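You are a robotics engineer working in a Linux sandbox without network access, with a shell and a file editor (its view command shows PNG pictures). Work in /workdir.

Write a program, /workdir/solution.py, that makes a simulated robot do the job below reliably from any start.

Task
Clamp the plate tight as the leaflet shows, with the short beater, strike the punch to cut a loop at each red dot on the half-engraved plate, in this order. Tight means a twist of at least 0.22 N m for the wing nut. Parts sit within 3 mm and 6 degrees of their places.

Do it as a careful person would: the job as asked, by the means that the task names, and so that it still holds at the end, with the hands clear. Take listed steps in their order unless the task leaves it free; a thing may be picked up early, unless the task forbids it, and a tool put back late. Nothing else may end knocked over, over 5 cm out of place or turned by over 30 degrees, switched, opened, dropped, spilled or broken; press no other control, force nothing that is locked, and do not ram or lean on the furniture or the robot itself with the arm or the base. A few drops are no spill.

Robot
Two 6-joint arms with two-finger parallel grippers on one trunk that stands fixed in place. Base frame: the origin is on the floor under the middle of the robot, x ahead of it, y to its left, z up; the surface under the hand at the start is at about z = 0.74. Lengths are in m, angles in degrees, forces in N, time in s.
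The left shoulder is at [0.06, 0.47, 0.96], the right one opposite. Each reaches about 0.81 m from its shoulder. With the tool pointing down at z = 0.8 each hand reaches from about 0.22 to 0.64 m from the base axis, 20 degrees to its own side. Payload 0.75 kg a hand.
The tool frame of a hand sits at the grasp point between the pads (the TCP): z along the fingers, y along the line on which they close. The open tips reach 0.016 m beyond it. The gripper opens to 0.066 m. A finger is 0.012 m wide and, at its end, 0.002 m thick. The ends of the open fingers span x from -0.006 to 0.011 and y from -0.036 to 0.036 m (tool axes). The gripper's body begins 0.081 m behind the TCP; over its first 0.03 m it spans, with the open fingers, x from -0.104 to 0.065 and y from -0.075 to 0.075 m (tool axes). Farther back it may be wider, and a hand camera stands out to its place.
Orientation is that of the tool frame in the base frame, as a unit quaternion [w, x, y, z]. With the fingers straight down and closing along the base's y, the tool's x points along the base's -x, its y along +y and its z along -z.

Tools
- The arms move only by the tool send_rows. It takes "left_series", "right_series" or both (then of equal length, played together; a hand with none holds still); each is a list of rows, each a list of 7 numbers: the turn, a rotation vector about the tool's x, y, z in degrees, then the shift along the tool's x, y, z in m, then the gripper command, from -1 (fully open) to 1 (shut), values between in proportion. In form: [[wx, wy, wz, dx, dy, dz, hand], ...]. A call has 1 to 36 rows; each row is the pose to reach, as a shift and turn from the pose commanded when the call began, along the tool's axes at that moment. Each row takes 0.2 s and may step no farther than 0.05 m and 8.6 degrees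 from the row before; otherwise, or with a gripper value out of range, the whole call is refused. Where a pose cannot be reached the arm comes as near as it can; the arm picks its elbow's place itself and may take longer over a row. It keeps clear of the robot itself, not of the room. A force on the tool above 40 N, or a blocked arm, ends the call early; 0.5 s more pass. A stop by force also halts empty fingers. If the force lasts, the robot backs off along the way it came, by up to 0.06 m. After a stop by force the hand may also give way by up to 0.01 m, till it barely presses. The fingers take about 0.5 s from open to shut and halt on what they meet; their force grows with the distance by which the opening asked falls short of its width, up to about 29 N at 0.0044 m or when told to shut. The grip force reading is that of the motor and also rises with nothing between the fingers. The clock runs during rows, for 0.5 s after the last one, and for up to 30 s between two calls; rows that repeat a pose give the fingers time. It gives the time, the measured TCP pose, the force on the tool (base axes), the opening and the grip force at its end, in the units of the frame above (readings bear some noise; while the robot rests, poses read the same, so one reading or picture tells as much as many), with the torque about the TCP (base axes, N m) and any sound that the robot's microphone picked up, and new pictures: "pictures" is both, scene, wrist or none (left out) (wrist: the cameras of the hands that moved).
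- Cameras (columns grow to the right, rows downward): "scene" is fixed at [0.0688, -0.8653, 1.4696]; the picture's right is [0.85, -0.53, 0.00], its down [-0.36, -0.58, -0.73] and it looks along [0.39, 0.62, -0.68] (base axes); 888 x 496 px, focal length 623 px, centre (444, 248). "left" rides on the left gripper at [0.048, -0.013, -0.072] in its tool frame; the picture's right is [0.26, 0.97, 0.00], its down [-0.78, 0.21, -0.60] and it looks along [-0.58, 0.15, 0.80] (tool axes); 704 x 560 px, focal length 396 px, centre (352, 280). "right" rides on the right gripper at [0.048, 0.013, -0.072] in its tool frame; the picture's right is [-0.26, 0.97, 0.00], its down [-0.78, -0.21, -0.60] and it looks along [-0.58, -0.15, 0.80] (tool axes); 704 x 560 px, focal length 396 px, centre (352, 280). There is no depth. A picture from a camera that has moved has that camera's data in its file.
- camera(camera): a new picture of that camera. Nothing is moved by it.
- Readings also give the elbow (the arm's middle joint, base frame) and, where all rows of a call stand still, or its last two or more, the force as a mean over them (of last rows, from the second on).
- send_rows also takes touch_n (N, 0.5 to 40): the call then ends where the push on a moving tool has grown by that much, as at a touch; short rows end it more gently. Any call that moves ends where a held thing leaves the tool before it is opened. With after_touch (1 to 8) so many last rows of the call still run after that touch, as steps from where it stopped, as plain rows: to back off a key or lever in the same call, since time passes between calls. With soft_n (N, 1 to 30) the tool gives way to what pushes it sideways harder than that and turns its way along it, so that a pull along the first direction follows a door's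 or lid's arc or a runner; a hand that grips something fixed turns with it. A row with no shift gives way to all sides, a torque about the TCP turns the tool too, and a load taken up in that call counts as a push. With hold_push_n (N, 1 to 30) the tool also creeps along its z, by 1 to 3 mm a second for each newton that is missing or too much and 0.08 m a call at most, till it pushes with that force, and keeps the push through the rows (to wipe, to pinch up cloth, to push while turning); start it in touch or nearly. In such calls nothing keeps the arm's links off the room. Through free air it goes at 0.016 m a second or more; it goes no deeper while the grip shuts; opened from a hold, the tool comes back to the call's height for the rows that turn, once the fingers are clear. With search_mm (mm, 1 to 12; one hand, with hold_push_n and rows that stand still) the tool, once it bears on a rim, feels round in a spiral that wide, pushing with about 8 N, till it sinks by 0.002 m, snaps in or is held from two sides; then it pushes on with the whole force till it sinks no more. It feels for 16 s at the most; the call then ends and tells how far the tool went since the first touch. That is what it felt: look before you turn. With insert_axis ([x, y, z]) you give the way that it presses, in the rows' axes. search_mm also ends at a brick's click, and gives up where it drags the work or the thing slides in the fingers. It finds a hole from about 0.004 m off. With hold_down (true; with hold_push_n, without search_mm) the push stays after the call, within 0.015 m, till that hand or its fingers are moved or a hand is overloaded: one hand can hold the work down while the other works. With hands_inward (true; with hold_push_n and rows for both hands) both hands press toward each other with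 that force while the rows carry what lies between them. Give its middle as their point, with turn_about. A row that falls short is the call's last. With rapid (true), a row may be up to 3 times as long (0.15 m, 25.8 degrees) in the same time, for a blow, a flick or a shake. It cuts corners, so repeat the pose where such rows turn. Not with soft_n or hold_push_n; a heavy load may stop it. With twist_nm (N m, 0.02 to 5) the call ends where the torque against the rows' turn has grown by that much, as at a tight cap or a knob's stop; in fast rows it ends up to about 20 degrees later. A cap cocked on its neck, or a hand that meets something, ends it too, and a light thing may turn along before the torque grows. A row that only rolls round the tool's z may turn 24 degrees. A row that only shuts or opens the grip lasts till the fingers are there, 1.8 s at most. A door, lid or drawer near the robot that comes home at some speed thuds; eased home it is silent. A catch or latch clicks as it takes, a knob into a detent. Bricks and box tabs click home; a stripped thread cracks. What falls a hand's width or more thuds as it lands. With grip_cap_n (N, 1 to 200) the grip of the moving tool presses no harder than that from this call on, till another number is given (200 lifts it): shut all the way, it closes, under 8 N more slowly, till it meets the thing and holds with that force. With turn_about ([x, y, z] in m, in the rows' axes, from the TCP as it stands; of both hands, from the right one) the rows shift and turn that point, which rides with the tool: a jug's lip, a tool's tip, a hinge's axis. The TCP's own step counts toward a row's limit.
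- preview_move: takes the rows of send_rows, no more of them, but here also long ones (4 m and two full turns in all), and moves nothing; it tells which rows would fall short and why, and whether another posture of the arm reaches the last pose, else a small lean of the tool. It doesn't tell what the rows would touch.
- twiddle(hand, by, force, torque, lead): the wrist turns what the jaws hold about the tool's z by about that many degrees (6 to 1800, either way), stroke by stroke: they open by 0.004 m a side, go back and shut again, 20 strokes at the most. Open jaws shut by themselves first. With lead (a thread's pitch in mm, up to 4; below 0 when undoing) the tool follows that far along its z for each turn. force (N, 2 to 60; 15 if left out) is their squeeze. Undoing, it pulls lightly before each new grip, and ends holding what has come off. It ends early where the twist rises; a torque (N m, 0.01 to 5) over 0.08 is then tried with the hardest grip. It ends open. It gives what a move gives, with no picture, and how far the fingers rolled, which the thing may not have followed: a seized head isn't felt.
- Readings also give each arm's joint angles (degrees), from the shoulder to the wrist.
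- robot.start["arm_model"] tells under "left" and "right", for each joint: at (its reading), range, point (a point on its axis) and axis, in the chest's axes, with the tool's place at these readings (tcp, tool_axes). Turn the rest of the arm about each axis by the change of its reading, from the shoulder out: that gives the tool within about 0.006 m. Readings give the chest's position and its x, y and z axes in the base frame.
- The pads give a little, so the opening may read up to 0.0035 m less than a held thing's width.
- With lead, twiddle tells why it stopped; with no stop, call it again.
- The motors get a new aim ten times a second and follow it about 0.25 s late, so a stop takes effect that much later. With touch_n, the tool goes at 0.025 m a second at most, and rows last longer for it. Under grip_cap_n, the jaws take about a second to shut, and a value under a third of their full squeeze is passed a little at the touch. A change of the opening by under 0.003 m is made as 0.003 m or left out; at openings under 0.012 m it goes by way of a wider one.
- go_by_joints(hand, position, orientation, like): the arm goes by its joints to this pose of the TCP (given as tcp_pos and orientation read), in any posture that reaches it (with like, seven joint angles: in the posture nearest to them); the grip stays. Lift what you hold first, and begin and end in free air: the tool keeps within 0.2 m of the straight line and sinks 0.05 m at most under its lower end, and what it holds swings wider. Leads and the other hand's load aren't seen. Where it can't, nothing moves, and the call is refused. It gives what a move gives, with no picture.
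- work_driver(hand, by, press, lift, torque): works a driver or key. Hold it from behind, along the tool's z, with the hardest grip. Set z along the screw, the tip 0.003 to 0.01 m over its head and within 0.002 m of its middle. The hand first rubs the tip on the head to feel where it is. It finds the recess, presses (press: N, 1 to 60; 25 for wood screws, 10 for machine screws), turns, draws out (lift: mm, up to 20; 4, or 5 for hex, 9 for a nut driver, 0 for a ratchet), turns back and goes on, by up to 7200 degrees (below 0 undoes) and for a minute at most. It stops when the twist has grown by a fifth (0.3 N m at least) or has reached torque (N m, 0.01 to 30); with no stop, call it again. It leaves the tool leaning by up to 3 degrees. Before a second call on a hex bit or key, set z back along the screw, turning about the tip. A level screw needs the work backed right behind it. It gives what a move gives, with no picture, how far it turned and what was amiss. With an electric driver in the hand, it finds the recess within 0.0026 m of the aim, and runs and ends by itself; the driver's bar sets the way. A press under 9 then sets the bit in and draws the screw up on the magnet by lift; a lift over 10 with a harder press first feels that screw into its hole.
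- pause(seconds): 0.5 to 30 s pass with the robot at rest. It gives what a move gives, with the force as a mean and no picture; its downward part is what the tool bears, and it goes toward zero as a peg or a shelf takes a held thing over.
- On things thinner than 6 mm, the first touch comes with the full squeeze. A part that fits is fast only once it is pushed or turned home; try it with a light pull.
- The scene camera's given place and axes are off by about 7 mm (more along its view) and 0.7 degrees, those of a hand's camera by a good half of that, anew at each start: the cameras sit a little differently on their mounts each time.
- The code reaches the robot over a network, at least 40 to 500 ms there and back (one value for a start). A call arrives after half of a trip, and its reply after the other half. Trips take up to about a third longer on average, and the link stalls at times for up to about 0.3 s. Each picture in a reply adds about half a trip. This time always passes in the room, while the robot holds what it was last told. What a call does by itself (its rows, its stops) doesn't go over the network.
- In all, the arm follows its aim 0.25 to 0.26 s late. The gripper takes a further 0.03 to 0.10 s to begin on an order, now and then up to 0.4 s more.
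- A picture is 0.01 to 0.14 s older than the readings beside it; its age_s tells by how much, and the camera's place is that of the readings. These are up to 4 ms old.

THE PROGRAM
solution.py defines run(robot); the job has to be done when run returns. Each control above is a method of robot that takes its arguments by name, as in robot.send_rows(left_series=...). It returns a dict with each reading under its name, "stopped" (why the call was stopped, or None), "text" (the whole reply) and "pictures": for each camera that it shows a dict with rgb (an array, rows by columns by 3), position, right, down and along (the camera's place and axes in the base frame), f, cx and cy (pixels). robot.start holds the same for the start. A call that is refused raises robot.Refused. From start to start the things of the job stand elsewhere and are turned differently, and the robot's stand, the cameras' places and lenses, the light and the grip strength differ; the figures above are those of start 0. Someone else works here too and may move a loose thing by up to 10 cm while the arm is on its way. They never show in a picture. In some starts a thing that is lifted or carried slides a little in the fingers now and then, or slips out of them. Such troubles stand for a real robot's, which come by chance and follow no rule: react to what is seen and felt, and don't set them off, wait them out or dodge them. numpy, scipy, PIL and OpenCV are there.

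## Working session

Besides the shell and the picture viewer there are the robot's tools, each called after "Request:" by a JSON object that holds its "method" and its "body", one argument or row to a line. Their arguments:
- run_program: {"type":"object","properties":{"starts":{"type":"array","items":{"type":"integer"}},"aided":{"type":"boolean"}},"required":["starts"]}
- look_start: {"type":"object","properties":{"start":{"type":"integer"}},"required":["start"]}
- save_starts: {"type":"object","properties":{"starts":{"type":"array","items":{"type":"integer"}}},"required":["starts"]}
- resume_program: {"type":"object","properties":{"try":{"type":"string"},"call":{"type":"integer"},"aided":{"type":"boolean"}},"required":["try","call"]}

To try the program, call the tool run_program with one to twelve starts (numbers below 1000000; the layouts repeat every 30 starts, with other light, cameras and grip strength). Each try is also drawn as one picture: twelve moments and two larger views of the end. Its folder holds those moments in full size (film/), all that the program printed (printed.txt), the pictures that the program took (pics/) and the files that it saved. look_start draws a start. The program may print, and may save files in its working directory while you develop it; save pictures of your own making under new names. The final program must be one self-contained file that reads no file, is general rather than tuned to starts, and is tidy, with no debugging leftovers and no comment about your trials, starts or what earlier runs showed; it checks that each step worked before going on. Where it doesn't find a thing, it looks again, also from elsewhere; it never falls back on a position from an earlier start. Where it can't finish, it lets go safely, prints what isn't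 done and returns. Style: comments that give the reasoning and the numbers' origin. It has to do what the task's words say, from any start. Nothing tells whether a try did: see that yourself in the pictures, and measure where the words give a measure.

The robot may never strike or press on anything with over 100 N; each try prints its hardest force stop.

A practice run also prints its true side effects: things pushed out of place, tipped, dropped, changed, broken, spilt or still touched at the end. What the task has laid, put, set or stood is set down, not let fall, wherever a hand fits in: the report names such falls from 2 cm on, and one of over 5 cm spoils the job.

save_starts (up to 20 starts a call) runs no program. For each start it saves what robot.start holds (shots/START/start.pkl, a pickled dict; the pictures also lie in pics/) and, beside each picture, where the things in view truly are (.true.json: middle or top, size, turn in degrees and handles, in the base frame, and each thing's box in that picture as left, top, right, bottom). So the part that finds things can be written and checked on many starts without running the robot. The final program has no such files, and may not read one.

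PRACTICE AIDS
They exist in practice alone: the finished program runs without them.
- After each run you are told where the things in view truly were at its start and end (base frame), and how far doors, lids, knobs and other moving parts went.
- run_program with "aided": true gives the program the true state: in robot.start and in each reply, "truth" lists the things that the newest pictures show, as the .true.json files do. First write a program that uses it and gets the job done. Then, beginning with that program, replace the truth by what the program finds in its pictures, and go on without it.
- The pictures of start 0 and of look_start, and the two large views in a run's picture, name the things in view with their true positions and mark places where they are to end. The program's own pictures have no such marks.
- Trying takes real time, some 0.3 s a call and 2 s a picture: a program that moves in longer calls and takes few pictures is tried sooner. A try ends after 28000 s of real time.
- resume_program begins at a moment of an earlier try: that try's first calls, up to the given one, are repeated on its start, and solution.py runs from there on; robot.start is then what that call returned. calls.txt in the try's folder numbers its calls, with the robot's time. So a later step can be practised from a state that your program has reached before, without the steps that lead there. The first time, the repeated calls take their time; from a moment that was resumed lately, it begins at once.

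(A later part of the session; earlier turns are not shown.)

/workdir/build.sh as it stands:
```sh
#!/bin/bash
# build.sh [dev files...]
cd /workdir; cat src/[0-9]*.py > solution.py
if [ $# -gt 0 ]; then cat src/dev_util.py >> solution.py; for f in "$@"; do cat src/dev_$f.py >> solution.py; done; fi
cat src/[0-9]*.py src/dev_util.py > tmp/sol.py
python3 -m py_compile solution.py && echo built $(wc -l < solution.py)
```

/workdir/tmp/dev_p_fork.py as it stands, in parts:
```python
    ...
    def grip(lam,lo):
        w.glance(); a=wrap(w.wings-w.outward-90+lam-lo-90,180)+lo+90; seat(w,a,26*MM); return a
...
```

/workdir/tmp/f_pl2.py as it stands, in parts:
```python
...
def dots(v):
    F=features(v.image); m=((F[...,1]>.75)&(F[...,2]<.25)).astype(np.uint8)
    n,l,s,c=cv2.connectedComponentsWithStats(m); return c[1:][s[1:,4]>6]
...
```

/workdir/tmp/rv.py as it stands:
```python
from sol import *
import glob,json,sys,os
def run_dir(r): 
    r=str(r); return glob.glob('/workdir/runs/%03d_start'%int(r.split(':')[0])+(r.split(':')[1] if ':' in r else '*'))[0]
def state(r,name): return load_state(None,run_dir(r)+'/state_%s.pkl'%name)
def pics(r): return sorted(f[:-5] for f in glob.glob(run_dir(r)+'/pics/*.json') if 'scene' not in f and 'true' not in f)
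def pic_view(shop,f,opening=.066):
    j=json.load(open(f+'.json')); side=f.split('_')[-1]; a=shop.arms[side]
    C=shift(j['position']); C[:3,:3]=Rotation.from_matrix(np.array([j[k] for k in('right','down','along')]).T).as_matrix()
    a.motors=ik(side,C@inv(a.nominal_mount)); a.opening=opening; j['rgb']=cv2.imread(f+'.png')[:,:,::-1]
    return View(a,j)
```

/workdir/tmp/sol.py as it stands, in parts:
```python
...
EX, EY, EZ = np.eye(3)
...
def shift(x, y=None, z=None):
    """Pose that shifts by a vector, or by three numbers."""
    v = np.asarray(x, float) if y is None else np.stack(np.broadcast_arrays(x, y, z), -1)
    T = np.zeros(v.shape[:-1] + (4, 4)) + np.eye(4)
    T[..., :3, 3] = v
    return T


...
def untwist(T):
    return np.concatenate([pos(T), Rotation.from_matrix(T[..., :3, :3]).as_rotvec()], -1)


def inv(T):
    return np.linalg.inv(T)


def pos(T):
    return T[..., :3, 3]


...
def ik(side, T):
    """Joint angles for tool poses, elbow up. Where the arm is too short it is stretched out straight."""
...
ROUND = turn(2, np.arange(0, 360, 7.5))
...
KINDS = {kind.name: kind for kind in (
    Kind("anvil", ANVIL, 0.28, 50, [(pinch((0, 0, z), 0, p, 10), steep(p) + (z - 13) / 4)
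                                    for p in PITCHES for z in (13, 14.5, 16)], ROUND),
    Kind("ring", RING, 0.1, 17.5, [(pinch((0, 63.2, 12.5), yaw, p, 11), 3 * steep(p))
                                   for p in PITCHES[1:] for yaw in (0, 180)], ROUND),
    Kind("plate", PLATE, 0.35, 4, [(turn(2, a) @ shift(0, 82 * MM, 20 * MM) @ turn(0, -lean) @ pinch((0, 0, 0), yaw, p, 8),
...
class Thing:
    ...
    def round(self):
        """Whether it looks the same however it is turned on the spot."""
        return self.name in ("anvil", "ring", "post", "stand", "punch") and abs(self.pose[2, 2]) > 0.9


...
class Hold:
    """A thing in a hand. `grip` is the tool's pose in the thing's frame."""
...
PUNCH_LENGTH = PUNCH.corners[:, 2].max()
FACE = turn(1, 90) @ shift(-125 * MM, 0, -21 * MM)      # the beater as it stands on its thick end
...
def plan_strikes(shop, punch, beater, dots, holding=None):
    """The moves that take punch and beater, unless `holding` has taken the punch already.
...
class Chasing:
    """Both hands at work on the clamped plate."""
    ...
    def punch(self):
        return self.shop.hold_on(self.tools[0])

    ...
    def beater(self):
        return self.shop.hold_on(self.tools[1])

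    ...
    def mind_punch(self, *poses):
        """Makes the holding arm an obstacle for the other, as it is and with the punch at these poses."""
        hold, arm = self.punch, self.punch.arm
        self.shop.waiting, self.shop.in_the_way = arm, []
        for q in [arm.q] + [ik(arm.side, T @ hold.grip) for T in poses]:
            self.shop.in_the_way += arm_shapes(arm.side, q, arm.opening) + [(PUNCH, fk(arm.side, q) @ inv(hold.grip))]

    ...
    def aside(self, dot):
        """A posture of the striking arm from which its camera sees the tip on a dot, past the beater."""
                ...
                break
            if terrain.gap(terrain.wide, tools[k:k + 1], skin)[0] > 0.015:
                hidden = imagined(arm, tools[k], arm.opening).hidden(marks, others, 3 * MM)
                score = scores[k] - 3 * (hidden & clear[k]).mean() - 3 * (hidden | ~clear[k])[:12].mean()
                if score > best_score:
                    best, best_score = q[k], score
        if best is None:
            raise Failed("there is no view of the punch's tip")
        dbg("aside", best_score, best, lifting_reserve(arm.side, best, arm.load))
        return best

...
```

View /workdir/tmp/a.png

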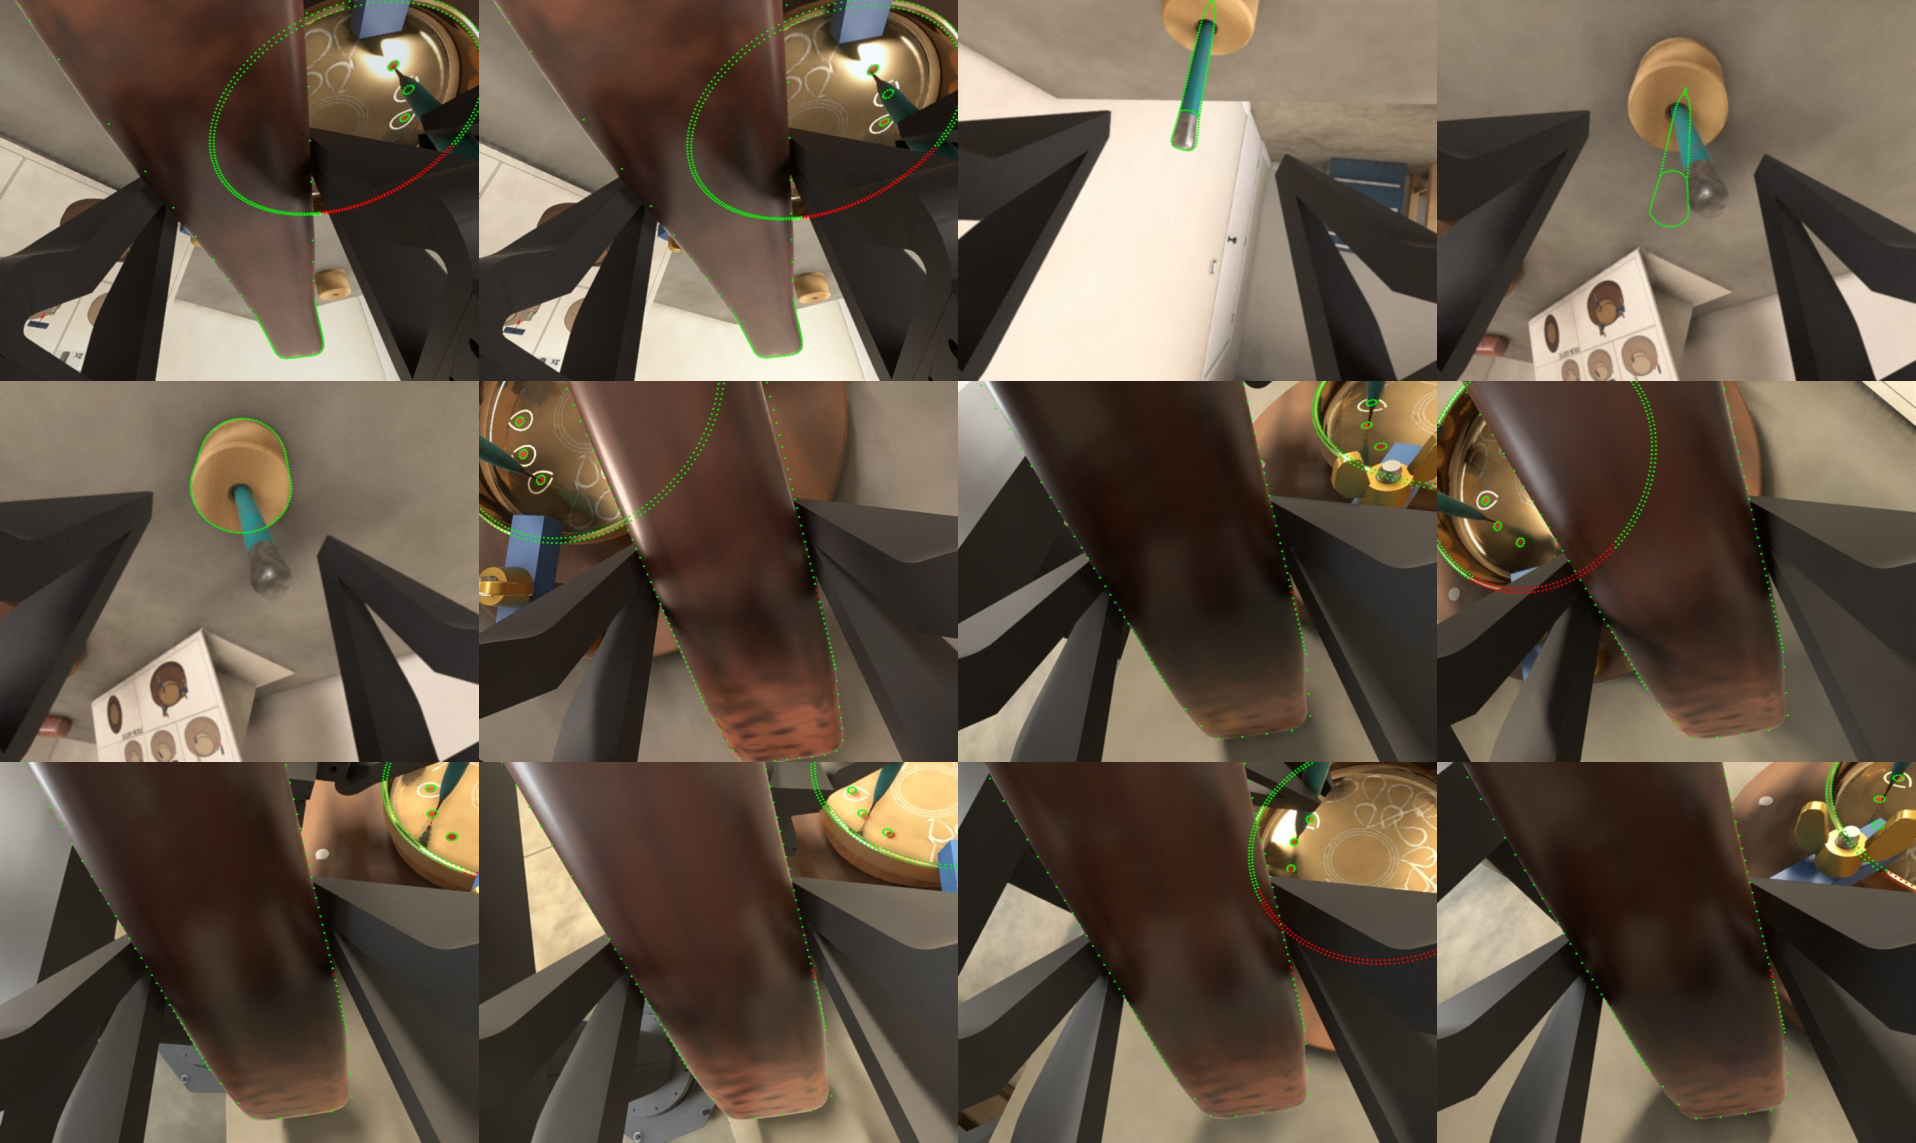

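```bash
cd /workdir; for d in runs/087_* runs/085_*; do echo -n "$(basename $d): "; grep "\] aside" $d/log.txt | awk '{printf "%.1f ", $4}'; grep -m1 "\] aside" $d/log.txt | cut -d' ' -f5-; done | grep "\["; cd tmp; cat > fi.py <<'E'
from rv import *
shop=state('87:234','last'); c=Chasing(shop)
sh=state('87:234','tight'); c0=Chasing(sh); h,s=plan_strikes(sh,*c0.tools,c0.dots)
print(h.cost,s.cost,pos(s.grip)*1e3,s.grip[:3,2],s.grip[:3,0], ik('right',shift(c0.dots[0]+PUNCH_LENGTH*EZ)@s.end@FACE@s.grip), ik('left',shift(c0.dots[0])@h.end@h.grip))
print(pos(c.beater.grip)*1e3,c.beater.grip[:3,2],c.beater.grip[:3,0], shop.arms['left'].q)
E
python3 fi.py; grep -n "def arm_shapes" -A22 ../src/*.py | cut -d- -f2- | head -40
```

```text
087_start213: 1.0 1.0 1.0 [ 13.15  23.76 124.21  81.96  66.77  35.01] 4.786
087_start218: 0.3 0.0 -1.2 [ 28.7   37.91  79.42  58.02  46.48 -90.67] 1.299
087_start220: 0.5 0.7 -0.2 [ 35.75  23.07 101.32  38.58  24.39 -55.46] 2.863
087_start221: 1.0 0.9 1.0 [19.52 37.71 81.24 58.12 46.16 87.75] 1.397
087_start223: 087_start224: 0.2 -3.8 -3.7 -3.9 [ 26.4   30.82 109.21  79.96  63.79  44.75] 3.456
087_start226: 1.0 0.9 0.8 [ 20.15  28.21 102.52  75.28  35.09  73.47] 2.703
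087_start230: 1.0 0.9 1.2 [18.74 30.57 92.15 49.36 48.99 85.66] 2.385
087_start233: -5.1 -5.2 -6.1 -6.0 -7.4 -7.8 [ 39.2   36.66  77.2   30.71  35.21 -55.14] 1.14
087_start234: -3.9 -3.9 -4.1 -4.7 -5.9 -5.9 -6.9 [ 37.24  28.92 112.62  96.72  47.75  39.31] 3.322
087_start236: 0.9 0.9 0.6 [ 41.14  22.86 115.92 103.89  36.83  45.6 ] 3.584
087_start237: 0.7 1.1 1.0 [35.08 36.12 84.69 61.25 34.19 94.09] 1.416
085_start188: -0.3 -0.1 0.1 -1.5 [44.85 31.4  77.02  2.26 41.72 -4.3 ] 1.523
085_start190: 085_start191: 085_start192: 0.5 0.3 -0.4 [ 24.09  26.06  90.05  35.85  53.02 -80.68] 2.611
085_start194: 085_start195: 1.0 -1.4 -3.7 -4.1 -5.3 [27.82 39.41 93.87 77.72 77.08 48.31] 2.466
085_start197: 0.8 0.7 0.9 [ 26.18  37.58  68.16  30.38  68.21 -83.39] 1.36
085_start199: 1.0 1.3 1.0 [ 18.58  24.27 118.57  85.37  59.33  42.34] 4.188
085_start203: -4.8 -4.7 -5.6 -5.5 -6.6 -7.3 [ 38.39  34.79  81.56  30.88  32.59 -47.72] 1.389
085_start204: 0.1 -0.5 0.7 -0.2 [ 40.27  35.67  75.1   12.89  40.26 -24.1 ] 1.204
1.0938313936242319 0.18655988274669555 [13.2  0.  23. ] [-0.  0. -1.] [ 1. -0. -0.] [  39.01   41.17   73.    108.35   54.95 -120.  ] [ -59.84   40.05  103.03  119.23   50.96 -146.95]
[22.91 -0.4  21.85] [ 0.16 -0.   -0.99] [-0.99  0.03 -0.16] [ -62.15   43.07   96.81  113.27   52.07 -139.65]
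../src/20_shapes.py:186:def arm_shapes(side, q, opening):
187-    """Forearm, hand and fingers as (shape, pose) pairs."""
188-    frames = links(side, q)
189-    return ([(Shape([Solid(lathe([(45, 0), (45, 330)], n=8))]), frames[2]), (Shape(HAND_BODY), frames[5])]
190-            + [(Shape([FINGER]), frames[5] @ T) for T in both_fingers(opening)])
```

```bash
cd /workdir/tmp; cat > fj.py <<'E'
from rv import *
import sol,time
sol.LOG=lambda s: OUT.append(s); OUT=[]
def setup(r,last=False):
    shop=state(r,'last' if last else 'tight'); c=Chasing(shop)
    if last:
        sh=state(r,'tight'); c0=Chasing(sh); h,s=plan_strikes(sh,*c0.tools,c0.dots); h,s=plan_strikes(sh,*c0.tools,c0.dots,h)
        g=c.beater.grip; k=np.argmin(np.linalg.norm(untwist(inv(g)@KINDS['beater'].grips)*[20,20,20,1,1,1],axis=1)); s.grip=KINDS['beater'].grips[k]; s.end=ROUND[int(last)]
    else:
        h,s=plan_strikes(shop,*c.tools,c.dots)
        for m,t in zip((h,s),c.tools):
            a=shop.arms[m.side]; a.hold=Hold(shop,a,t,m.kind,m.grip); a.opening=m.kind.width; a.load=m.kind.mass
    c.holding,c.striking=h,s
    return shop,c
def at(c,k):
    h=c.holding; a=c.punch.arm; a.motors=ik(h.side,shift(c.dots[k])@h.end@h.grip)-a.offsets
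    goal=shift(c.dots[k])@h.end; c.mind_punch(goal,shift(.02*EZ)@goal)
if __name__=='__main__':
  for r in sys.argv[1:]:
    shop,c=setup(r); s=c.striking
    print(r,'grip',pos(s.grip)*1e3,s.grip[:3,0],'strike q',ik(s.side,shift(c.dots[0]+PUNCH_LENGTH*EZ)@s.end@FACE@s.grip).round(),'hold q',ik('left',shift(c.dots[0])@c.holding.end@c.holding.grip).round())
    for k in range(3):
        at(c,k); t=time.time(); c.aside(c.dots[k]); print('  ',OUT[-1],'%.1fs'%(time.time()-t),flush=True)
E
cd ..; sed -i 's|        dbg("aside", best_score, best, lifting_reserve(arm.side, best, arm.load))|        k = np.flatnonzero((q == best).all(1))[0]; dbg("aside", best_score, best, lifting_reserve(arm.side, best, arm.load), "clear %.2f dist %.2f ang %.0f far %.0f pre %.1f n %d" % (clear[k].mean(), distance[k], angle_between(eyes[k] - dot, EZ), far[k], scores[k], np.isfinite(scores).sum()))|' src/85_strike.py; ./build.sh r; cd tmp; (python3 fj.py 87:233 87:224 87:218 > o1.txt & python3 fj.py 87:234 85:203 85:195 >o2.txt; wait); cat o1.txt o2.txt
```

```text
built 3277
87:233 grip [13.94  0.   23.43] [ 0.98 -0.   -0.17] strike q [  42.   41.   80.  130.   57. -139.] hold q [ -57.   38.  109.  133.   48. -155.]
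   aside -5.252 [ 41.85  30.09  84.38  30.31  64.28 -97.35] 2.383 clear 0.80 dist 0.25 ang 57 far 100 pre -0.5 n 54 1.7s
   aside -5.359 [ 30.02  36.43  91.61  73.41  31.18 -93.5 ] 1.712 clear 0.55 dist 0.22 ang 70 far 57 pre -0.7 n 52 1.8s
   aside -5.347 [ 35.73  36.18  65.92  18.21  57.71 -46.81] 1.133 clear 0.65 dist 0.24 ang 43 far 110 pre -1.0 n 51 2.2s
87:224 grip [18.8  0.  23. ] [-1.  0. -0.] strike q [ 35.  37.  83. 109.  60.  56.] hold q [ -60.   43.   97.  124.   45. -146.]
   aside 0.1736 [ 24.37  27.92 107.67  74.43  60.68  51.78] 3.458 clear 0.80 dist 0.26 ang 48 far 34 pre 1.0 n 658 2.1s
   aside -3.84 [ 26.51  27.62 124.67 110.64  56.28  27.75] 4.152 clear 0.90 dist 0.24 ang 53 far 37 pre 1.1 n 682 2.3s
   aside -3.747 [ 23.58  28.97 100.42  77.81  29.13  77.58] 2.446 clear 1.00 dist 0.25 ang 45 far 36 pre 1.5 n 631 2.2s
87:218 grip [13.2  0.  23. ] [ 1. -0. -0.] strike q [  40.   41.   73.  109.   54. -120.] hold q [ -60.   39.  105.  120.   52. -148.]
   aside 0.1424 [ 40.13  24.55  95.14  26.82  23.87 -37.63] 2.44 clear 1.00 dist 0.25 ang 56 far 83 pre 0.6 n 120 2.2s
   aside 0.1347 [ 35.62  33.98  74.92  17.18  45.58 -34.86] 1.368 clear 1.00 dist 0.24 ang 51 far 93 pre 0.6 n 128 2.0s
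   aside -1.14 [ 40.68  36.93  61.51   5.95  63.12 -18.1 ] 1.061 clear 1.00 dist 0.24 ang 36 far 106 pre -0.1 n 117 1.9s
87:234 grip [13.2  0.  23. ] [ 1. -0. -0.] strike q [  39.   41.   73.  108.   55. -120.] hold q [ -60.   40.  103.  119.   51. -147.]
   aside -4.609 [ 39.02  23.39  96.44  28.33  24.19 -39.88] 2.574 clear 0.80 dist 0.25 ang 56 far 80 pre 0.0 n 81 1.8s
   aside -4.421 [ 32.17  27.68  99.41  65.83  23.81 -85.65] 2.432 clear 0.80 dist 0.23 ang 64 far 43 pre 0.4 n 92 2.1s
   aside -4.643 [ 38.25  25.07  92.14  18.51  30.7  -29.87] 2.382 clear 0.70 dist 0.22 ang 50 far 94 pre -0.1 n 83 2.2s
85:203 grip [13.94  0.   23.43] [ 0.98 -0.   -0.17] strike q [  42.   41.   80.  130.   57. -139.] hold q [ -57.   37.  109.  133.   48. -155.]
   aside -4.769 [  26.19   44.22   79.13   72.71   43.63 -103.95] 0.9729 clear 1.00 dist 0.25 ang 76 far 57 pre 0.0 n 114 2.5s
   aside -4.636 [ 28.15  40.31  76.68  52.11  41.44 -81.43] 1.024 clear 1.00 dist 0.24 ang 67 far 78 pre 0.2 n 118 2.3s
   aside -5.4 [ 41.03  32.5   84.35   8.76  28.27 -22.52] 1.587 clear 0.95 dist 0.19 ang 51 far 120 pre 0.0 n 81 1.9s
85:195 grip [18.06  0.   23.43] [-0.98  0.   -0.17] strike q [39. 39. 71. 94. 50. 72.] hold q [ -60.   40.  103.  119.   51. -147.]
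   aside 0.5894 [33.11 28.77 93.97 60.25 56.95 77.51] 2.631 clear 0.80 dist 0.26 ang 38 far 34 pre 0.6 n 565 2.1s
   aside -1.437 [23.29 39.53 89.5  72.86 77.68 56.89] 2.273 clear 1.00 dist 0.26 ang 47 far 26 pre 1.6 n 637 2.4s
   aside -3.648 [ 26.86  35.92 104.98  85.84  69.54  43.04] 3.033 clear 0.95 dist 0.23 ang 48 far 24 pre 1.6 n 649 2.2s
```

```bash
cd /workdir; cat build.sh; wc -l src/*; cat src/85_strike.py
```

```text
#!/bin/bash
# build.sh [dev files...]
cd /workdir; cat src/[0-9]*.py > solution.py
if [ $# -gt 0 ]; then cat src/dev_util.py >> solution.py; for f in "$@"; do cat src/dev_$f.py >> solution.py; done; fi
cat src/[0-9]*.py src/dev_util.py > tmp/sol.py
python3 -m py_compile solution.py && echo built $(wc -l < solution.py)
   209 src/10_kin.py
   190 src/20_shapes.py
   222 src/30_vision.py
   253 src/40_arm.py
   120 src/50_calib.py
   249 src/55_search.py
   324 src/60_plan.py
    53 src/65_places.py
   225 src/70_shop.py
   359 src/75_handle.py
   136 src/78_build.py
   313 src/80_screw.py
   453 src/85_strike.py
    37 src/90_run.py
     5 src/dev_a.py
     5 src/dev_b.py
    19 src/dev_c.py
    24 src/dev_close.py
    16 src/dev_d.py
    25 src/dev_e.py
    13 src/dev_f.py
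    20 src/dev_g.py
    17 src/dev_h.py
    14 src/dev_k.py
     8 src/dev_p.py
    23 src/dev_r.py
    33 src/dev_survey.py
    36 src/dev_t.py
    15 src/dev_u.py
   111 src/dev_util.py
  3527 total


# ----------------------------------------------------------------------------------------------
# Striking the punch. One hand holds it from the side, well under its head. The other holds the
# beater at its balance and strikes with the thick end; between blows it stands aside, and its
# camera tells where the tip is and what has become of the dot.
# ----------------------------------------------------------------------------------------------

KINDS["punch"] = Kind("punch", PUNCH, 0.1, 11.6,
                      [(pinch((0, 0, z), 0, p, 6), abs(p - 74) / 15 + (z - 60) / 15)
                       for p in (68, 74, 80) for z in (60, 66, 72)], ROUND, play=((4, 0.5, 0.8), (1, 1.5, 1)))
KINDS["punch"].wide = 45 * MM                   # its head and its lean in the stand must pass too
# Off the table it can be taken only with the very ends of the fingers.
FALLEN_PUNCH = Kind("punch", PUNCH, 0.1, 12, [(pinch((0, 0, 75), 0, p, d), abs(p - 70) / 15 + (d - 11) / 2)
                                              for p in (55, 62, 70, 78) for d in (11, 12.5)], ROUND)
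KINDS["beater"] = Kind("beater", BEATER, 0.3, 46,
                       [(pinch((x, 0, 19), yaw, p, 4), steep(p) + abs(x - 16) / 12)
                        for p in PITCHES[:-3] for x in (10, 16, 22) for yaw in (0, 180)], np.eye(4),
                       play=((8, 2, 2), (1, 6, 1)))
KINDS["beater"].held_shape = BEATER.plain(2.5)
PUNCH_IN_GLARE = PUNCH.plain(1.2)
PUNCH_LENGTH = PUNCH.corners[:, 2].max()
FACE = turn(1, 90) @ shift(-125 * MM, 0, -21 * MM)      # the beater as it stands on its thick end
SWING = 0.16                                    # height from which it strikes
# How far the command of a blow goes beyond the punch's head, row by row. A blow that dwells there is
# harder, but it bends the wrist, and that turns the beater in the fingers.
BLOWS = ([0.07], [0.06, 0.06], [0.07, 0.07], [0.08, 0.08], [0.08, 0.08])


def plan_strikes(shop, punch, beater, dots, holding=None):
    """The moves that take punch and beater, unless `holding` has taken the punch already.
    Each ends at the turn in which the tool is held over the dots."""
    holder = holding.side if holding else shop.nearest_arm(punch.middle).side
    striker = SIDES[holder == SIDES[0]]
    starts = {thing: start_station(shop, thing, shop.terrain(thing)) for thing in (punch, beater)}
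    skin = np.concatenate([cover(solid, 8 * MM) for solid in BEATER.solids])

    def moves(thing, side, costs):
        """From the costs at the dots, by grip and turn: the moves, the cheapest first."""
        kind, start, k = KINDS[thing.name], starts[thing], SIDES.index(side)
        costs = costs + (start.costs[k] + kind.grip_costs)[:, None]
        for grip, spin in zip(*np.unravel_index(np.argsort(costs, None), costs.shape)):
            yield SimpleNamespace(kind=kind, side=side, grip=kind.grips[grip], cost=costs[grip, spin],
                                  start=start.poses[start.choice[k, grip]], end=ROUND[spin])

    def striking(holding, dot):
        """What each grip and turn of the beater costs with the other hand holding the punch on a dot."""
        q = ik(holder, shift(dot) @ holding.end @ holding.grip)
        terrain = Terrain(shop.standing(punch, beater) + arm_shapes(holder, q, holding.kind.width))
        kind, heads = KINDS["beater"], shift(dot + PUNCH_LENGTH * EZ) @ ROUND @ FACE
        # A blow ends below the head, where the shoulder bears more; 50 g more load allow for that.
        costs = pose_costs(striker, heads @ kind.grips[:, None], terrain, (kind.width,), kind.mass + 0.05, SWING)
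        # Beater and fingers have to pass that hand, the more widely the better, and a blow overshoots.
        for aside, cost in ((0, np.inf), (5, 0.8), (10, 0.4)):
            swayed = shift(circle(aside * MM, -aside * MM, n=6))[:, None, None] @ heads
            for T, points in ((swayed, skin), (swayed @ kind.grips[:, None], finger_points(kind.width)[::4])):
                gaps = terrain.gap(terrain.wide, T.reshape(-1, 4, 4), points).reshape(T.shape[:3])
                costs += np.where(gaps.min(0) < 2 * MM, cost if points is skin else min(cost, 1), 0)
        return costs

    kind = KINDS["punch"]
    tools = shift(dots)[:, None, None] @ ROUND @ kind.grips[:, None]
    costs = pose_costs(holder, tools, shop.terrain(punch, beater), (kind.width,), kind.mass, 0.07).max(0)
    best, best_cost = None, np.inf
    for first in [holding] if holding else itertools.islice(moves(punch, holder, costs), 12):
        if first.cost < best_cost - 0.5:
            second = next(moves(beater, striker, np.max([striking(first, dot) for dot in dots], 0)))
            if first.cost + second.cost < best_cost:
                best, best_cost = (first, second), first.cost + second.cost
    if best is None:
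        raise Failed("the hands do not reach the dots with punch and beater")
    return best


def find_dot(view, near):
    """The middle of a red dot, 6 mm across, and by how much it is redder than the brass round it."""
    chart = Chart(near[:2] - 0.012, near[:2] + 0.012, near[2], 0.2 * MM)
    F, seen = chart.lay(view)
    redder = chart.band(F[..., 1], seen, 0, 3)[0] - chart.band(F[..., 1], seen, 3.2, 4.5)[0]
    redder *= seen & (np.linalg.norm(chart.points - near, axis=-1) < 7 * MM)
    return chart.peak(redder), redder.max()


def find_point(view, dot, near):
    """Where the punch's dark point ends on the plate, within 5 mm of a guess; None if it does not show."""
    # In this mix of red and green, dot and brass are equally bright.
    colours = [np.median(sample(view.image, view.project(dot + circle(r * MM, 0))), 0)[:2] for r in (1.8, 4.2)]
    light = view.image[..., :2] @ np.linalg.lstsq(colours, np.ones(2), 0.05)[0].astype(np.float32)
    # Nearly upright lines in a plane that faces the camera: the point is the one that stays dark longest.
    eye = pos(view.camera)
    across, slope = unit(np.cross(near - eye, EZ)), (eye - near)[2] / np.linalg.norm((eye - near)[:2])
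    side, lean, up = np.meshgrid(np.arange(-5, 5, 0.15), np.arange(-0.15, 0.16, 0.025),
                                 np.arange(-7, 7 + 9 / slope, 0.2) * slope, indexing="ij")
    lines = (near + MM * ((side + lean * up)[..., None] * across + up[..., None] * EZ)).reshape(-1, up.shape[-1], 3)
    flank = MM * (1.3 + 0.06 * abs(up[0, 0, :, None])) * across
    left, middle, right = (sample(light, view.project(lines + s * flank)) for s in (-1, 0, 1))
    dark = np.clip(np.minimum(np.minimum(left, right), 1.2) - middle, 0, 0.45)
    k = np.argmax(np.cumsum(dark[:, ::-1] - 0.12, 1).max(1))
    steps = np.correlate(dark[k], np.r_[-np.ones(10), 0, np.ones(10)] / 10, "valid")[:51]
    ray = lines[k, 10 + np.argmax(steps)] - eye
    return eye + ray * (near - eye)[2] / ray[2] if steps.max() > 0.1 else None


def shows_loop(view, dot, others):
    """Whether a pale line runs round a dot; None if too much of the brass there is hidden or in glare."""
    rays = dot + np.arange(2.5, 14, 0.25)[:, None, None] * circle(MM, 0)
    blue = sample(view.image[..., 2], view.project(rays))
    clear = view.inside(view.project(rays[30])) & ~view.hidden(rays[30], others) & (blue[-12:].min(0) < 215)
    # A fresh cut is a quarter bluer than even the brightest brass 2 mm beside it; grain is under a tenth.
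    ridges = ((blue[8:-8] + 10) / (np.maximum(blue[:-16], blue[16:]) + 10)).max(0)
    dbg("ridge", clear.mean(), np.median(ridges[clear]) if clear.any() else 0.0)
    return bool(np.median(ridges[clear]) > 1.12) if clear.mean() > 0.55 else None


def turn_back(hold, home):
    """A blow can swing the beater round in the fingers till its thick end meets the hand. So the hand
    comes down on an arc about the thin end, which stays on the table and turns it back."""
    arm, tool, skin = hold.arm, home @ hold.grip, hold.skin
    swings = about(BEATER.corners[:, 0].min() * EX, turn(1, np.arange(-70, -5, 10)))
    arc = shift(pos(home @ swings @ hold.grip) - pos(tool)) @ tool
    hold.skin = np.r_[skin, apply(about(pos(hold.grip), turn(1, -55)), skin)]
    hold.carry(shift(0.03 * EZ) @ arc[0] @ inv(hold.grip))
    hold.skin = skin
    arm.follow([posture(arm.side, T, arm.q) for T in arc], 0.01)


def sight_stand(shop, arm, tool=None):
    """Sees where the punch's stand is now, from near a tool pose or else from above; gives the views."""
    stand, = shop.named("stand")
    for attempt in range(3):
        if tool is None:
            views = shop.peek(arm, stand.middle + 0.06 * EZ, 0.15, -60, 10)
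        else:
            shop.travel(arm, lookout(shop, arm, stand, shift(pos(stand.pose)) @ tool, shop.terrain()))
            views = [arm.look()]
        fit = refit(shop, views, stand)
        dbg("stand", stand, *views, fit, (pos(fit.pose) - pos(stand.pose)) * 1e3)
        if fit.match > 0.45:
            stand.pose = fit.pose
            return views
        shop.find_again(stand)
    raise Failed("the punch's stand is not seen clearly")


def find_punch(shop, punch):
    """Looks for the punch in its stand, and else wherever it may have fallen."""
    stand, = shop.named("stand")
    last, punch.pose = punch.pose, stand.pose @ shift(PUNCH_IN_STAND * EZ)
    views = sight_stand(shop, shop.nearest_arm(stand.middle))
    punch.pose = stand.pose @ shift(PUNCH_IN_STAND * EZ)
    fit = refit(shop, views, punch)
    dbg("punch in stand?", punch, *views, fit)
    if fit.match < 0.4:
        punch.pose = shift(pos(last)) @ turn(1, 90)
        shop.find_again(punch)


def return_punch(hold, pose):
    """Stands the punch in its stand, turned as in this pose."""
    shop, arm, punch = hold.shop, hold.arm, hold.thing
    shop.end_waiting()
    upright = shift(PUNCH_IN_STAND * EZ) @ turn(2, heading(pose[:3, 0]))
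    sight_stand(shop, arm, upright @ hold.grip)
    seat = shift(pos(shop.named("stand")[0].pose)) @ upright
    depth = STAND.corners[:, 2].max() - PUNCH_IN_STAND
    for attempt in range(4):
        hold.carry(shift((depth + 0.015) * EZ) @ seat)
        view = arm.look()
        fit = hold.measure(view)
        dbg("punch over stand", punch, view, fit)
        arm.descend(hold.line_up(shift((depth - 8 * MM) * EZ) @ seat, 0.015, MM))
        if hold.above(seat) < depth - 4 * MM:
            break
        arm.rise(0.015, 0.006)
        hold.settled = hold.grip
    else:
        raise Failed("the punch does not go into its stand")
    arm.follow(arm.line(arm.tool, shift(1.5 * MM * EZ) @ seat @ hold.grip, 0.005), 0.004)
    dbg("in stand", (pos(hold.pose) - pos(seat)) * 1e3, arm.force)
    hold.release(0.002)
    arm.set_grip(KINDS["punch"].wide)
    arm.follow(arm.line(arm.tool, arm.tool @ shift(0, 0, -0.035)), 0.01)
    punch.pose = seat
    view = arm.look()
    fit = refit(shop, [view], punch)
    dbg("punch back", punch, view, fit)
    if fit.match < 0.4:
        raise Moved(punch)


def pick_up_punch(shop, punch):
    """Takes the punch from where it has fallen to its stand."""
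    kind, terrain = FALLEN_PUNCH, shop.terrain(punch)
    seat = shop.named("stand")[0].pose @ shift(PUNCH_IN_STAND * EZ)
    for attempt in range(3):
        move = Move(kind, *(Station(kind, T, terrain, (kind.width, kind.wide)) for T in (punch.pose, seat)))
        dbg("pick up", move.side, move.cost)
        hold = np.isfinite(move.cost) and take(shop, punch, move)
        if hold:
            return return_punch(hold, move.end)
    raise Failed("no hand can pick up the punch")


class Chasing:
    """Both hands at work on the clamped plate."""

    def __init__(self, shop):
        self.shop = shop
        self.plate, self.stand = shop.named("plate")[0], shop.named("stand")[0]
        self.tools = shop.named("punch")[0], shop.named("beater")[0]
        self.dots = apply(self.plate.pose, DOTS)
        self.uncut = list(range(len(DOTS)))
        self.holding = self.striking = None     # the plans for punch and beater
        self.home = None                        # where the beater was first taken, till it is back
        self.post = None                        # the posture in which the striking arm stands aside
        self.poor = []                          # directions from which the dots showed badly
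        self.bias = np.zeros(3)                 # where the holding arm must aim, less where the dot is

    @property
    def punch(self):
        return self.shop.hold_on(self.tools[0])

    @property
    def beater(self):
        return self.shop.hold_on(self.tools[1])

    def take_punch(self):
        shop, punch = self.shop, self.tools[0]
        for attempt in range(4):
            if self.punch:
                return
            # A second view from the side tells how far away the slim punch is.
            views = sight_stand(shop, shop.nearest_arm(self.stand.middle))
            punch.pose = self.stand.pose @ shift(PUNCH_IN_STAND * EZ)
            self.holding = plan_strikes(shop, *self.tools, self.dots)[0]
            take(shop, punch, self.holding, 0.05, views)
        raise Failed("the punch could not be taken")

    def take_beater(self):
        shop, beater = self.shop, self.tools[1]
        for attempt in range(4):
            if self.beater:
                self.home = self.beater.origin if self.home is None else self.home
                return
            self.striking = plan_strikes(shop, *self.tools, self.dots, self.holding)[1]
            take(shop, beater, self.striking)
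        raise Failed("the beater could not be taken")

    def return_beater(self):
        if self.home is not None:
            self.take_beater()
            if self.beater.measure(self.beater.arm.look()).match < 0.45:
                turn_back(self.beater, self.home)
            set_down(self.beater, self.home)
            self.home = None

    def mind_punch(self, *poses):
        """Makes the holding arm an obstacle for the other, as it is and with the punch at these poses."""
        hold, arm = self.punch, self.punch.arm
        self.shop.waiting, self.shop.in_the_way = arm, []
        for q in [arm.q] + [ik(arm.side, T @ hold.grip) for T in poses]:
            self.shop.in_the_way += arm_shapes(arm.side, q, arm.opening) + [(PUNCH, fk(arm.side, q) @ inv(hold.grip))]

    def screens(self):
        """What may hide the punch or the plate from the striking hand's camera."""
        return self.shop.solids(self.plate.middle, self.plate) + [
            (solid, T) for shape, T in self.shop.in_the_way if shape is not PUNCH for solid in shape.solids]

    def aside(self, dot):
        """A posture of the striking arm from which its camera sees the tip on a dot, past the beater."""
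        shop, hold, n = self.shop, self.beater, 12000
        arm, terrain = hold.arm, shop.terrain()
        # Random turns of the hand, each with the dot at a random place in the upper part of the picture.
        yaw, lean, pitch, u, v, distance = shop.rng.uniform((-70, -35, -90, -0.75, -0.55, 0.13),
                                                            (70, 35, 90, 0.75, 0.1, 0.26), (n, 6)).T
        axes = turn(2, yaw) @ self.striking.end @ FACE @ self.striking.grip @ turn(0, lean) @ turn(1, pitch)
        sight = arm.mount @ shift(distance[:, None] * unit(np.c_[u, v, np.ones(n)]))
        tools = shift(dot - pos(axes @ sight)) @ axes
        marks = dot + np.r_[circle(5, 0, n=4), circle(13, 0, n=8), circle(7, 20, n=4), circle(7, 45, n=4)] * MM
        view, seen = imagined(arm, np.eye(4), arm.opening), apply(inv(tools), marks).reshape(-1, 3)
        beater = [(solid, inv(hold.grip)) for solid in BEATER.solids]
        clear = (view.inside(view.project(seen), 20) & ~view.hidden(seen, beater, 3 * MM)).reshape(n, -1)
        # The lines of sight have to come out of the plate inside its rim.
        eyes, rim = pos(tools @ arm.mount), pos(self.plate.pose) + 0.03 * EZ
        rays = eyes[:, None] - marks
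        exits = marks + rays * np.maximum(rim - marks, 0)[:, 2:] / np.maximum(rays[..., 2:], MM)
        clear &= np.linalg.norm((exits - rim)[..., :2], axis=-1) < PLATE.hollow[0] * MM + 3 * MM
        q = ik(arm.side, tools)
        far = abs(q - ik(arm.side, shift(dot + PUNCH_LENGTH * EZ) @ self.striking.end @ FACE @ hold.grip)).max(1)
        reserve = lifting_reserve(arm.side, q, arm.load)
        # Seen from straight above, the plate mirrors the ceiling lights.
        scores = (3 * clear.mean(1) - 5 * distance - abs(angle_between(eyes - dot, EZ) - 48) / 25 - (far / 90) ** 2
                  - (2 * np.maximum(1.2 - reserve, 0)) ** 2 - sum(2 * np.exp(-(angle_between(eyes - dot, way) / 18) ** 2)
                                                                  for way in self.poor))
        scores[(joint_room(q) < 3) | (reserve < 0.4) | ~clear[:, :4].all(1)] = -np.inf
        others, skin = self.screens(), hand_skin(arm, arm.opening)
        best, best_score = None, -np.inf
        for k in np.argsort(-scores):
            if scores[k] <= best_score:
                break
            if terrain.gap(terrain.wide, tools[k:k + 1], skin)[0] > 0.015:
                hidden = imagined(arm, tools[k], arm.opening).hidden(marks, others, 3 * MM)
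                score = scores[k] - 3 * (hidden & clear[k]).mean() - 3 * (hidden | ~clear[k])[:12].mean()
                if score > best_score:
                    best, best_score = q[k], score
        if best is None:
            raise Failed("there is no view of the punch's tip")
        k = np.flatnonzero((q == best).all(1))[0]; dbg("aside", best_score, best, lifting_reserve(arm.side, best, arm.load), "clear %.2f dist %.2f ang %.0f far %.0f pre %.1f n %d" % (clear[k].mean(), distance[k], angle_between(eyes[k] - dot, EZ), far[k], scores[k], np.isfinite(scores).sum()))
        return best

    def watch(self, k):
        """Looks from aside till dot k shows well. Gives the view, the dot's place there, what may hide
        things, and whether its loop is cut."""
        for attempt in range(6):
            hold = self.beater
            self.post = self.aside(self.dots[k]) if self.post is None else self.post
            if abs(hold.arm.q - self.post).max() > 3:
                self.shop.travel(hold.arm, self.post)
            view = hold.arm.look()
            held = hold.measure(view)
            others = self.screens() + [(solid, hold.pose) for solid in BEATER.solids]
            fit = fit_shape([view], PLATE, self.plate.pose, freedom([2, 2, 1], [0.4] * 3), (10, 7, 5, 3, 3), others)
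            dot, redder = find_dot(view, apply(fit.pose, DOTS)[k] if fit.match > 0.4 else self.dots[k])
            cut = shows_loop(view, dot, others)
            dbg("watch", view, (BEATER, held), (PLATE, fit), float(redder), cut, (dot - self.dots[k]) * 1e3,
                untwist(self.striking.grip @ inv(hold.grip)) * ([1e3] * 3 + [57.3] * 3))
            # A dot is redder by 0.4 to 0.8, but by under 0.1 where the plate mirrors a lamp.
            if redder > 0.3 and cut is not None:
                return view, dot, others, cut
            self.look_elsewhere(view, dot)
            if held.match < 0.45:
                self.poor.pop()                 # it was the beater that was in the way
                self.return_beater()
                self.take_beater()
        raise Failed("a dot on the plate is not seen clearly")

    def sight_tip(self, view, offset, dot, others):
        """Where the punch's tip stands, and whether that is exact. `offset` is how the two arms differ."""
        hold = self.punch
        for pivot in (0, 6, -6, 12, -12, 18, -18):
            grip = hold.grip @ turn(1, pivot)
            guess = shift(offset) @ hold.arm.tool @ inv(grip)
            guess[2, 3] = dot[2]
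            fit = fit_shape([view], PUNCH_IN_GLARE, guess, freedom([4, 4, 0.2], [2, 2, 0.01]), (14, 9, 6, 4, 3, 3), others)
            if fit.match > (0.55 if pivot else 0.45):
                dbg("tip", view, (PUNCH, fit), pivot, (pos(fit.pose) - dot) * 1e3, angle_between(fit.pose[:3, 2], EZ))
                if pivot:
                    hold.grip = hold.settled = grip
                point = None if pivot else find_point(view, dot, pos(fit.pose))
                return pos(fit.pose) if point is None else point, point is not None
        point = find_point(view, dot, dot)
        return point, point is not None

    def stand_punch(self, k):
        """Stands the punch on dot k; gives False if the loop there turns out to be cut already."""
        hold, arm = self.punch, self.punch.arm
        view = arm.look()
        fit = hold.measure(view, ())
        dbg("punch", view, (PUNCH, fit), untwist(self.holding.grip @ inv(hold.grip)) * ([1e3] * 3 + [57.3] * 3))
        for attempt in range(12):
            goal = shift(self.dots[k] + self.bias) @ self.holding.end
            arm.descend(hold.line_up(goal, 10 * MM), 3 * MM)
            # The tip is on the plate when the hand no longer follows the shoulder's command.
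            for _ in range(4):
                before = hold.above(goal)
                arm.ease([arm.dipped(arm.aim, 3 * MM)], 0.003)
                dbg("lower", before * 1e3, hold.above(goal) * 1e3)
                if before - hold.above(goal) < 1.3 * MM:
                    break
            self.mind_punch()
            view, dot, others, cut = self.watch(k)
            if cut:
                return False
            tip, exact = self.sight_tip(view, dot - self.dots[k] - self.bias, dot, others)
            if tip is not None:
                miss = (tip - dot) * [1, 1, 0]
                self.bias = pos(hold.pose) - self.dots[k] - miss
                dbg("miss", exact, miss * 1e3, (pos(hold.pose) - pos(goal)) * 1e3, arm.force, self.bias * 1e3, tru(self.shop, self.beater.arm, 'punch'))
                # The joints' jumps scatter the tip by about a millimetre; the dot's radius is three.
                if exact and np.linalg.norm(miss) < (1.1 + 0.15 * attempt) * MM:
                    return True
            if not exact and attempt % 3 == 2:
                self.look_elsewhere(view, dot)
            arm.rise(10 * MM, 0.006)
        raise Failed("the punch does not come to stand on its dot")

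    def look_elsewhere(self, view, dot):
        self.post = None
        self.poor.append(pos(view.camera) - dot)

    def blow(self, beyond):
        """One blow, by the shoulder alone. The arm trails its command by a quarter of a second, so the
        command goes some way beyond the punch's head for the beater to be at speed when it gets there."""
        hold, arm = self.beater, self.beater.arm
        head = shift(pos(self.punch.pose @ shift(PUNCH_LENGTH * EZ)) - self.bias) @ self.striking.end @ FACE
        touch = posture(arm.side, head @ hold.grip, arm.q)
        top = arm.dipped(touch, -SWING)
        self.shop.travel(arm, top)
        depths = [beyond[0] - 0.13, *beyond, -0.015]        # 0.13 m is nearly a rapid row's limit
        with contextlib.suppress(Stopped):      # the blow has landed all the same
            arm.drive(top, [arm.dipped(touch, depth) for depth in depths], 0.15, rapid=True)
        if arm.reply["stopped"]: dbg("STOP", arm.reply["stopped"])
        arm.follow([top], 0.03)

    def cut(self, k):
        """Strikes, harder each time, till a loop shows round dot k."""
        goal = shift(self.dots[k] + self.bias) @ self.holding.end
        self.mind_punch(goal, shift(0.02 * EZ) @ goal)
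        self.post = self.aside(self.dots[k])
        self.shop.travel(self.beater.arm, self.post)
        for beyond in BLOWS:
            cut = not self.stand_punch(k)
            if not cut:
                self.blow(beyond)
                view, dot, _, cut = self.watch(k)
                dbg("blow", k, beyond, cut, tru(self.shop, self.beater.arm, 'punch'), tru(self.shop, self.beater.arm, 'plate'))
                if not cut and beyond is not BLOWS[0]:
                    self.look_elsewhere(view, dot)
            self.punch.arm.rise(0.015, 0.006)
            self.mind_punch()
            if cut:
                return self.uncut.remove(k)
        raise Failed("the blows cut no loop")

    def work(self):
        """Goes on from wherever the work stands."""
        shop, (punch, beater) = self.shop, self.tools
        if not (self.punch or shop.in_stand(punch)):
            self.return_beater()
            pick_up_punch(shop, punch)
        if self.uncut:
            self.take_punch()
            self.punch.carry(shift(self.dots[self.uncut[0]] + 0.03 * EZ) @ self.holding.end)
            self.mind_punch()
            self.take_beater()
            while self.uncut:
                self.cut(self.uncut[0])
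        self.return_beater()
        if self.punch:
            return_punch(self.punch, self.punch.origin)

    def finish(self):
        shop, missing = self.shop, []
        for attempt in range(10):
            try:
                shop.end_waiting()
                while missing:
                    (find_punch if missing[0].name == "punch" else Shop.find_again)(shop, missing[0])
                    missing.pop(0)
                return self.work()
            except (Lost, Stopped) as trouble:
                missing += get_clear(shop, trouble)
        raise Failed("punch and beater keep slipping or catching")
```

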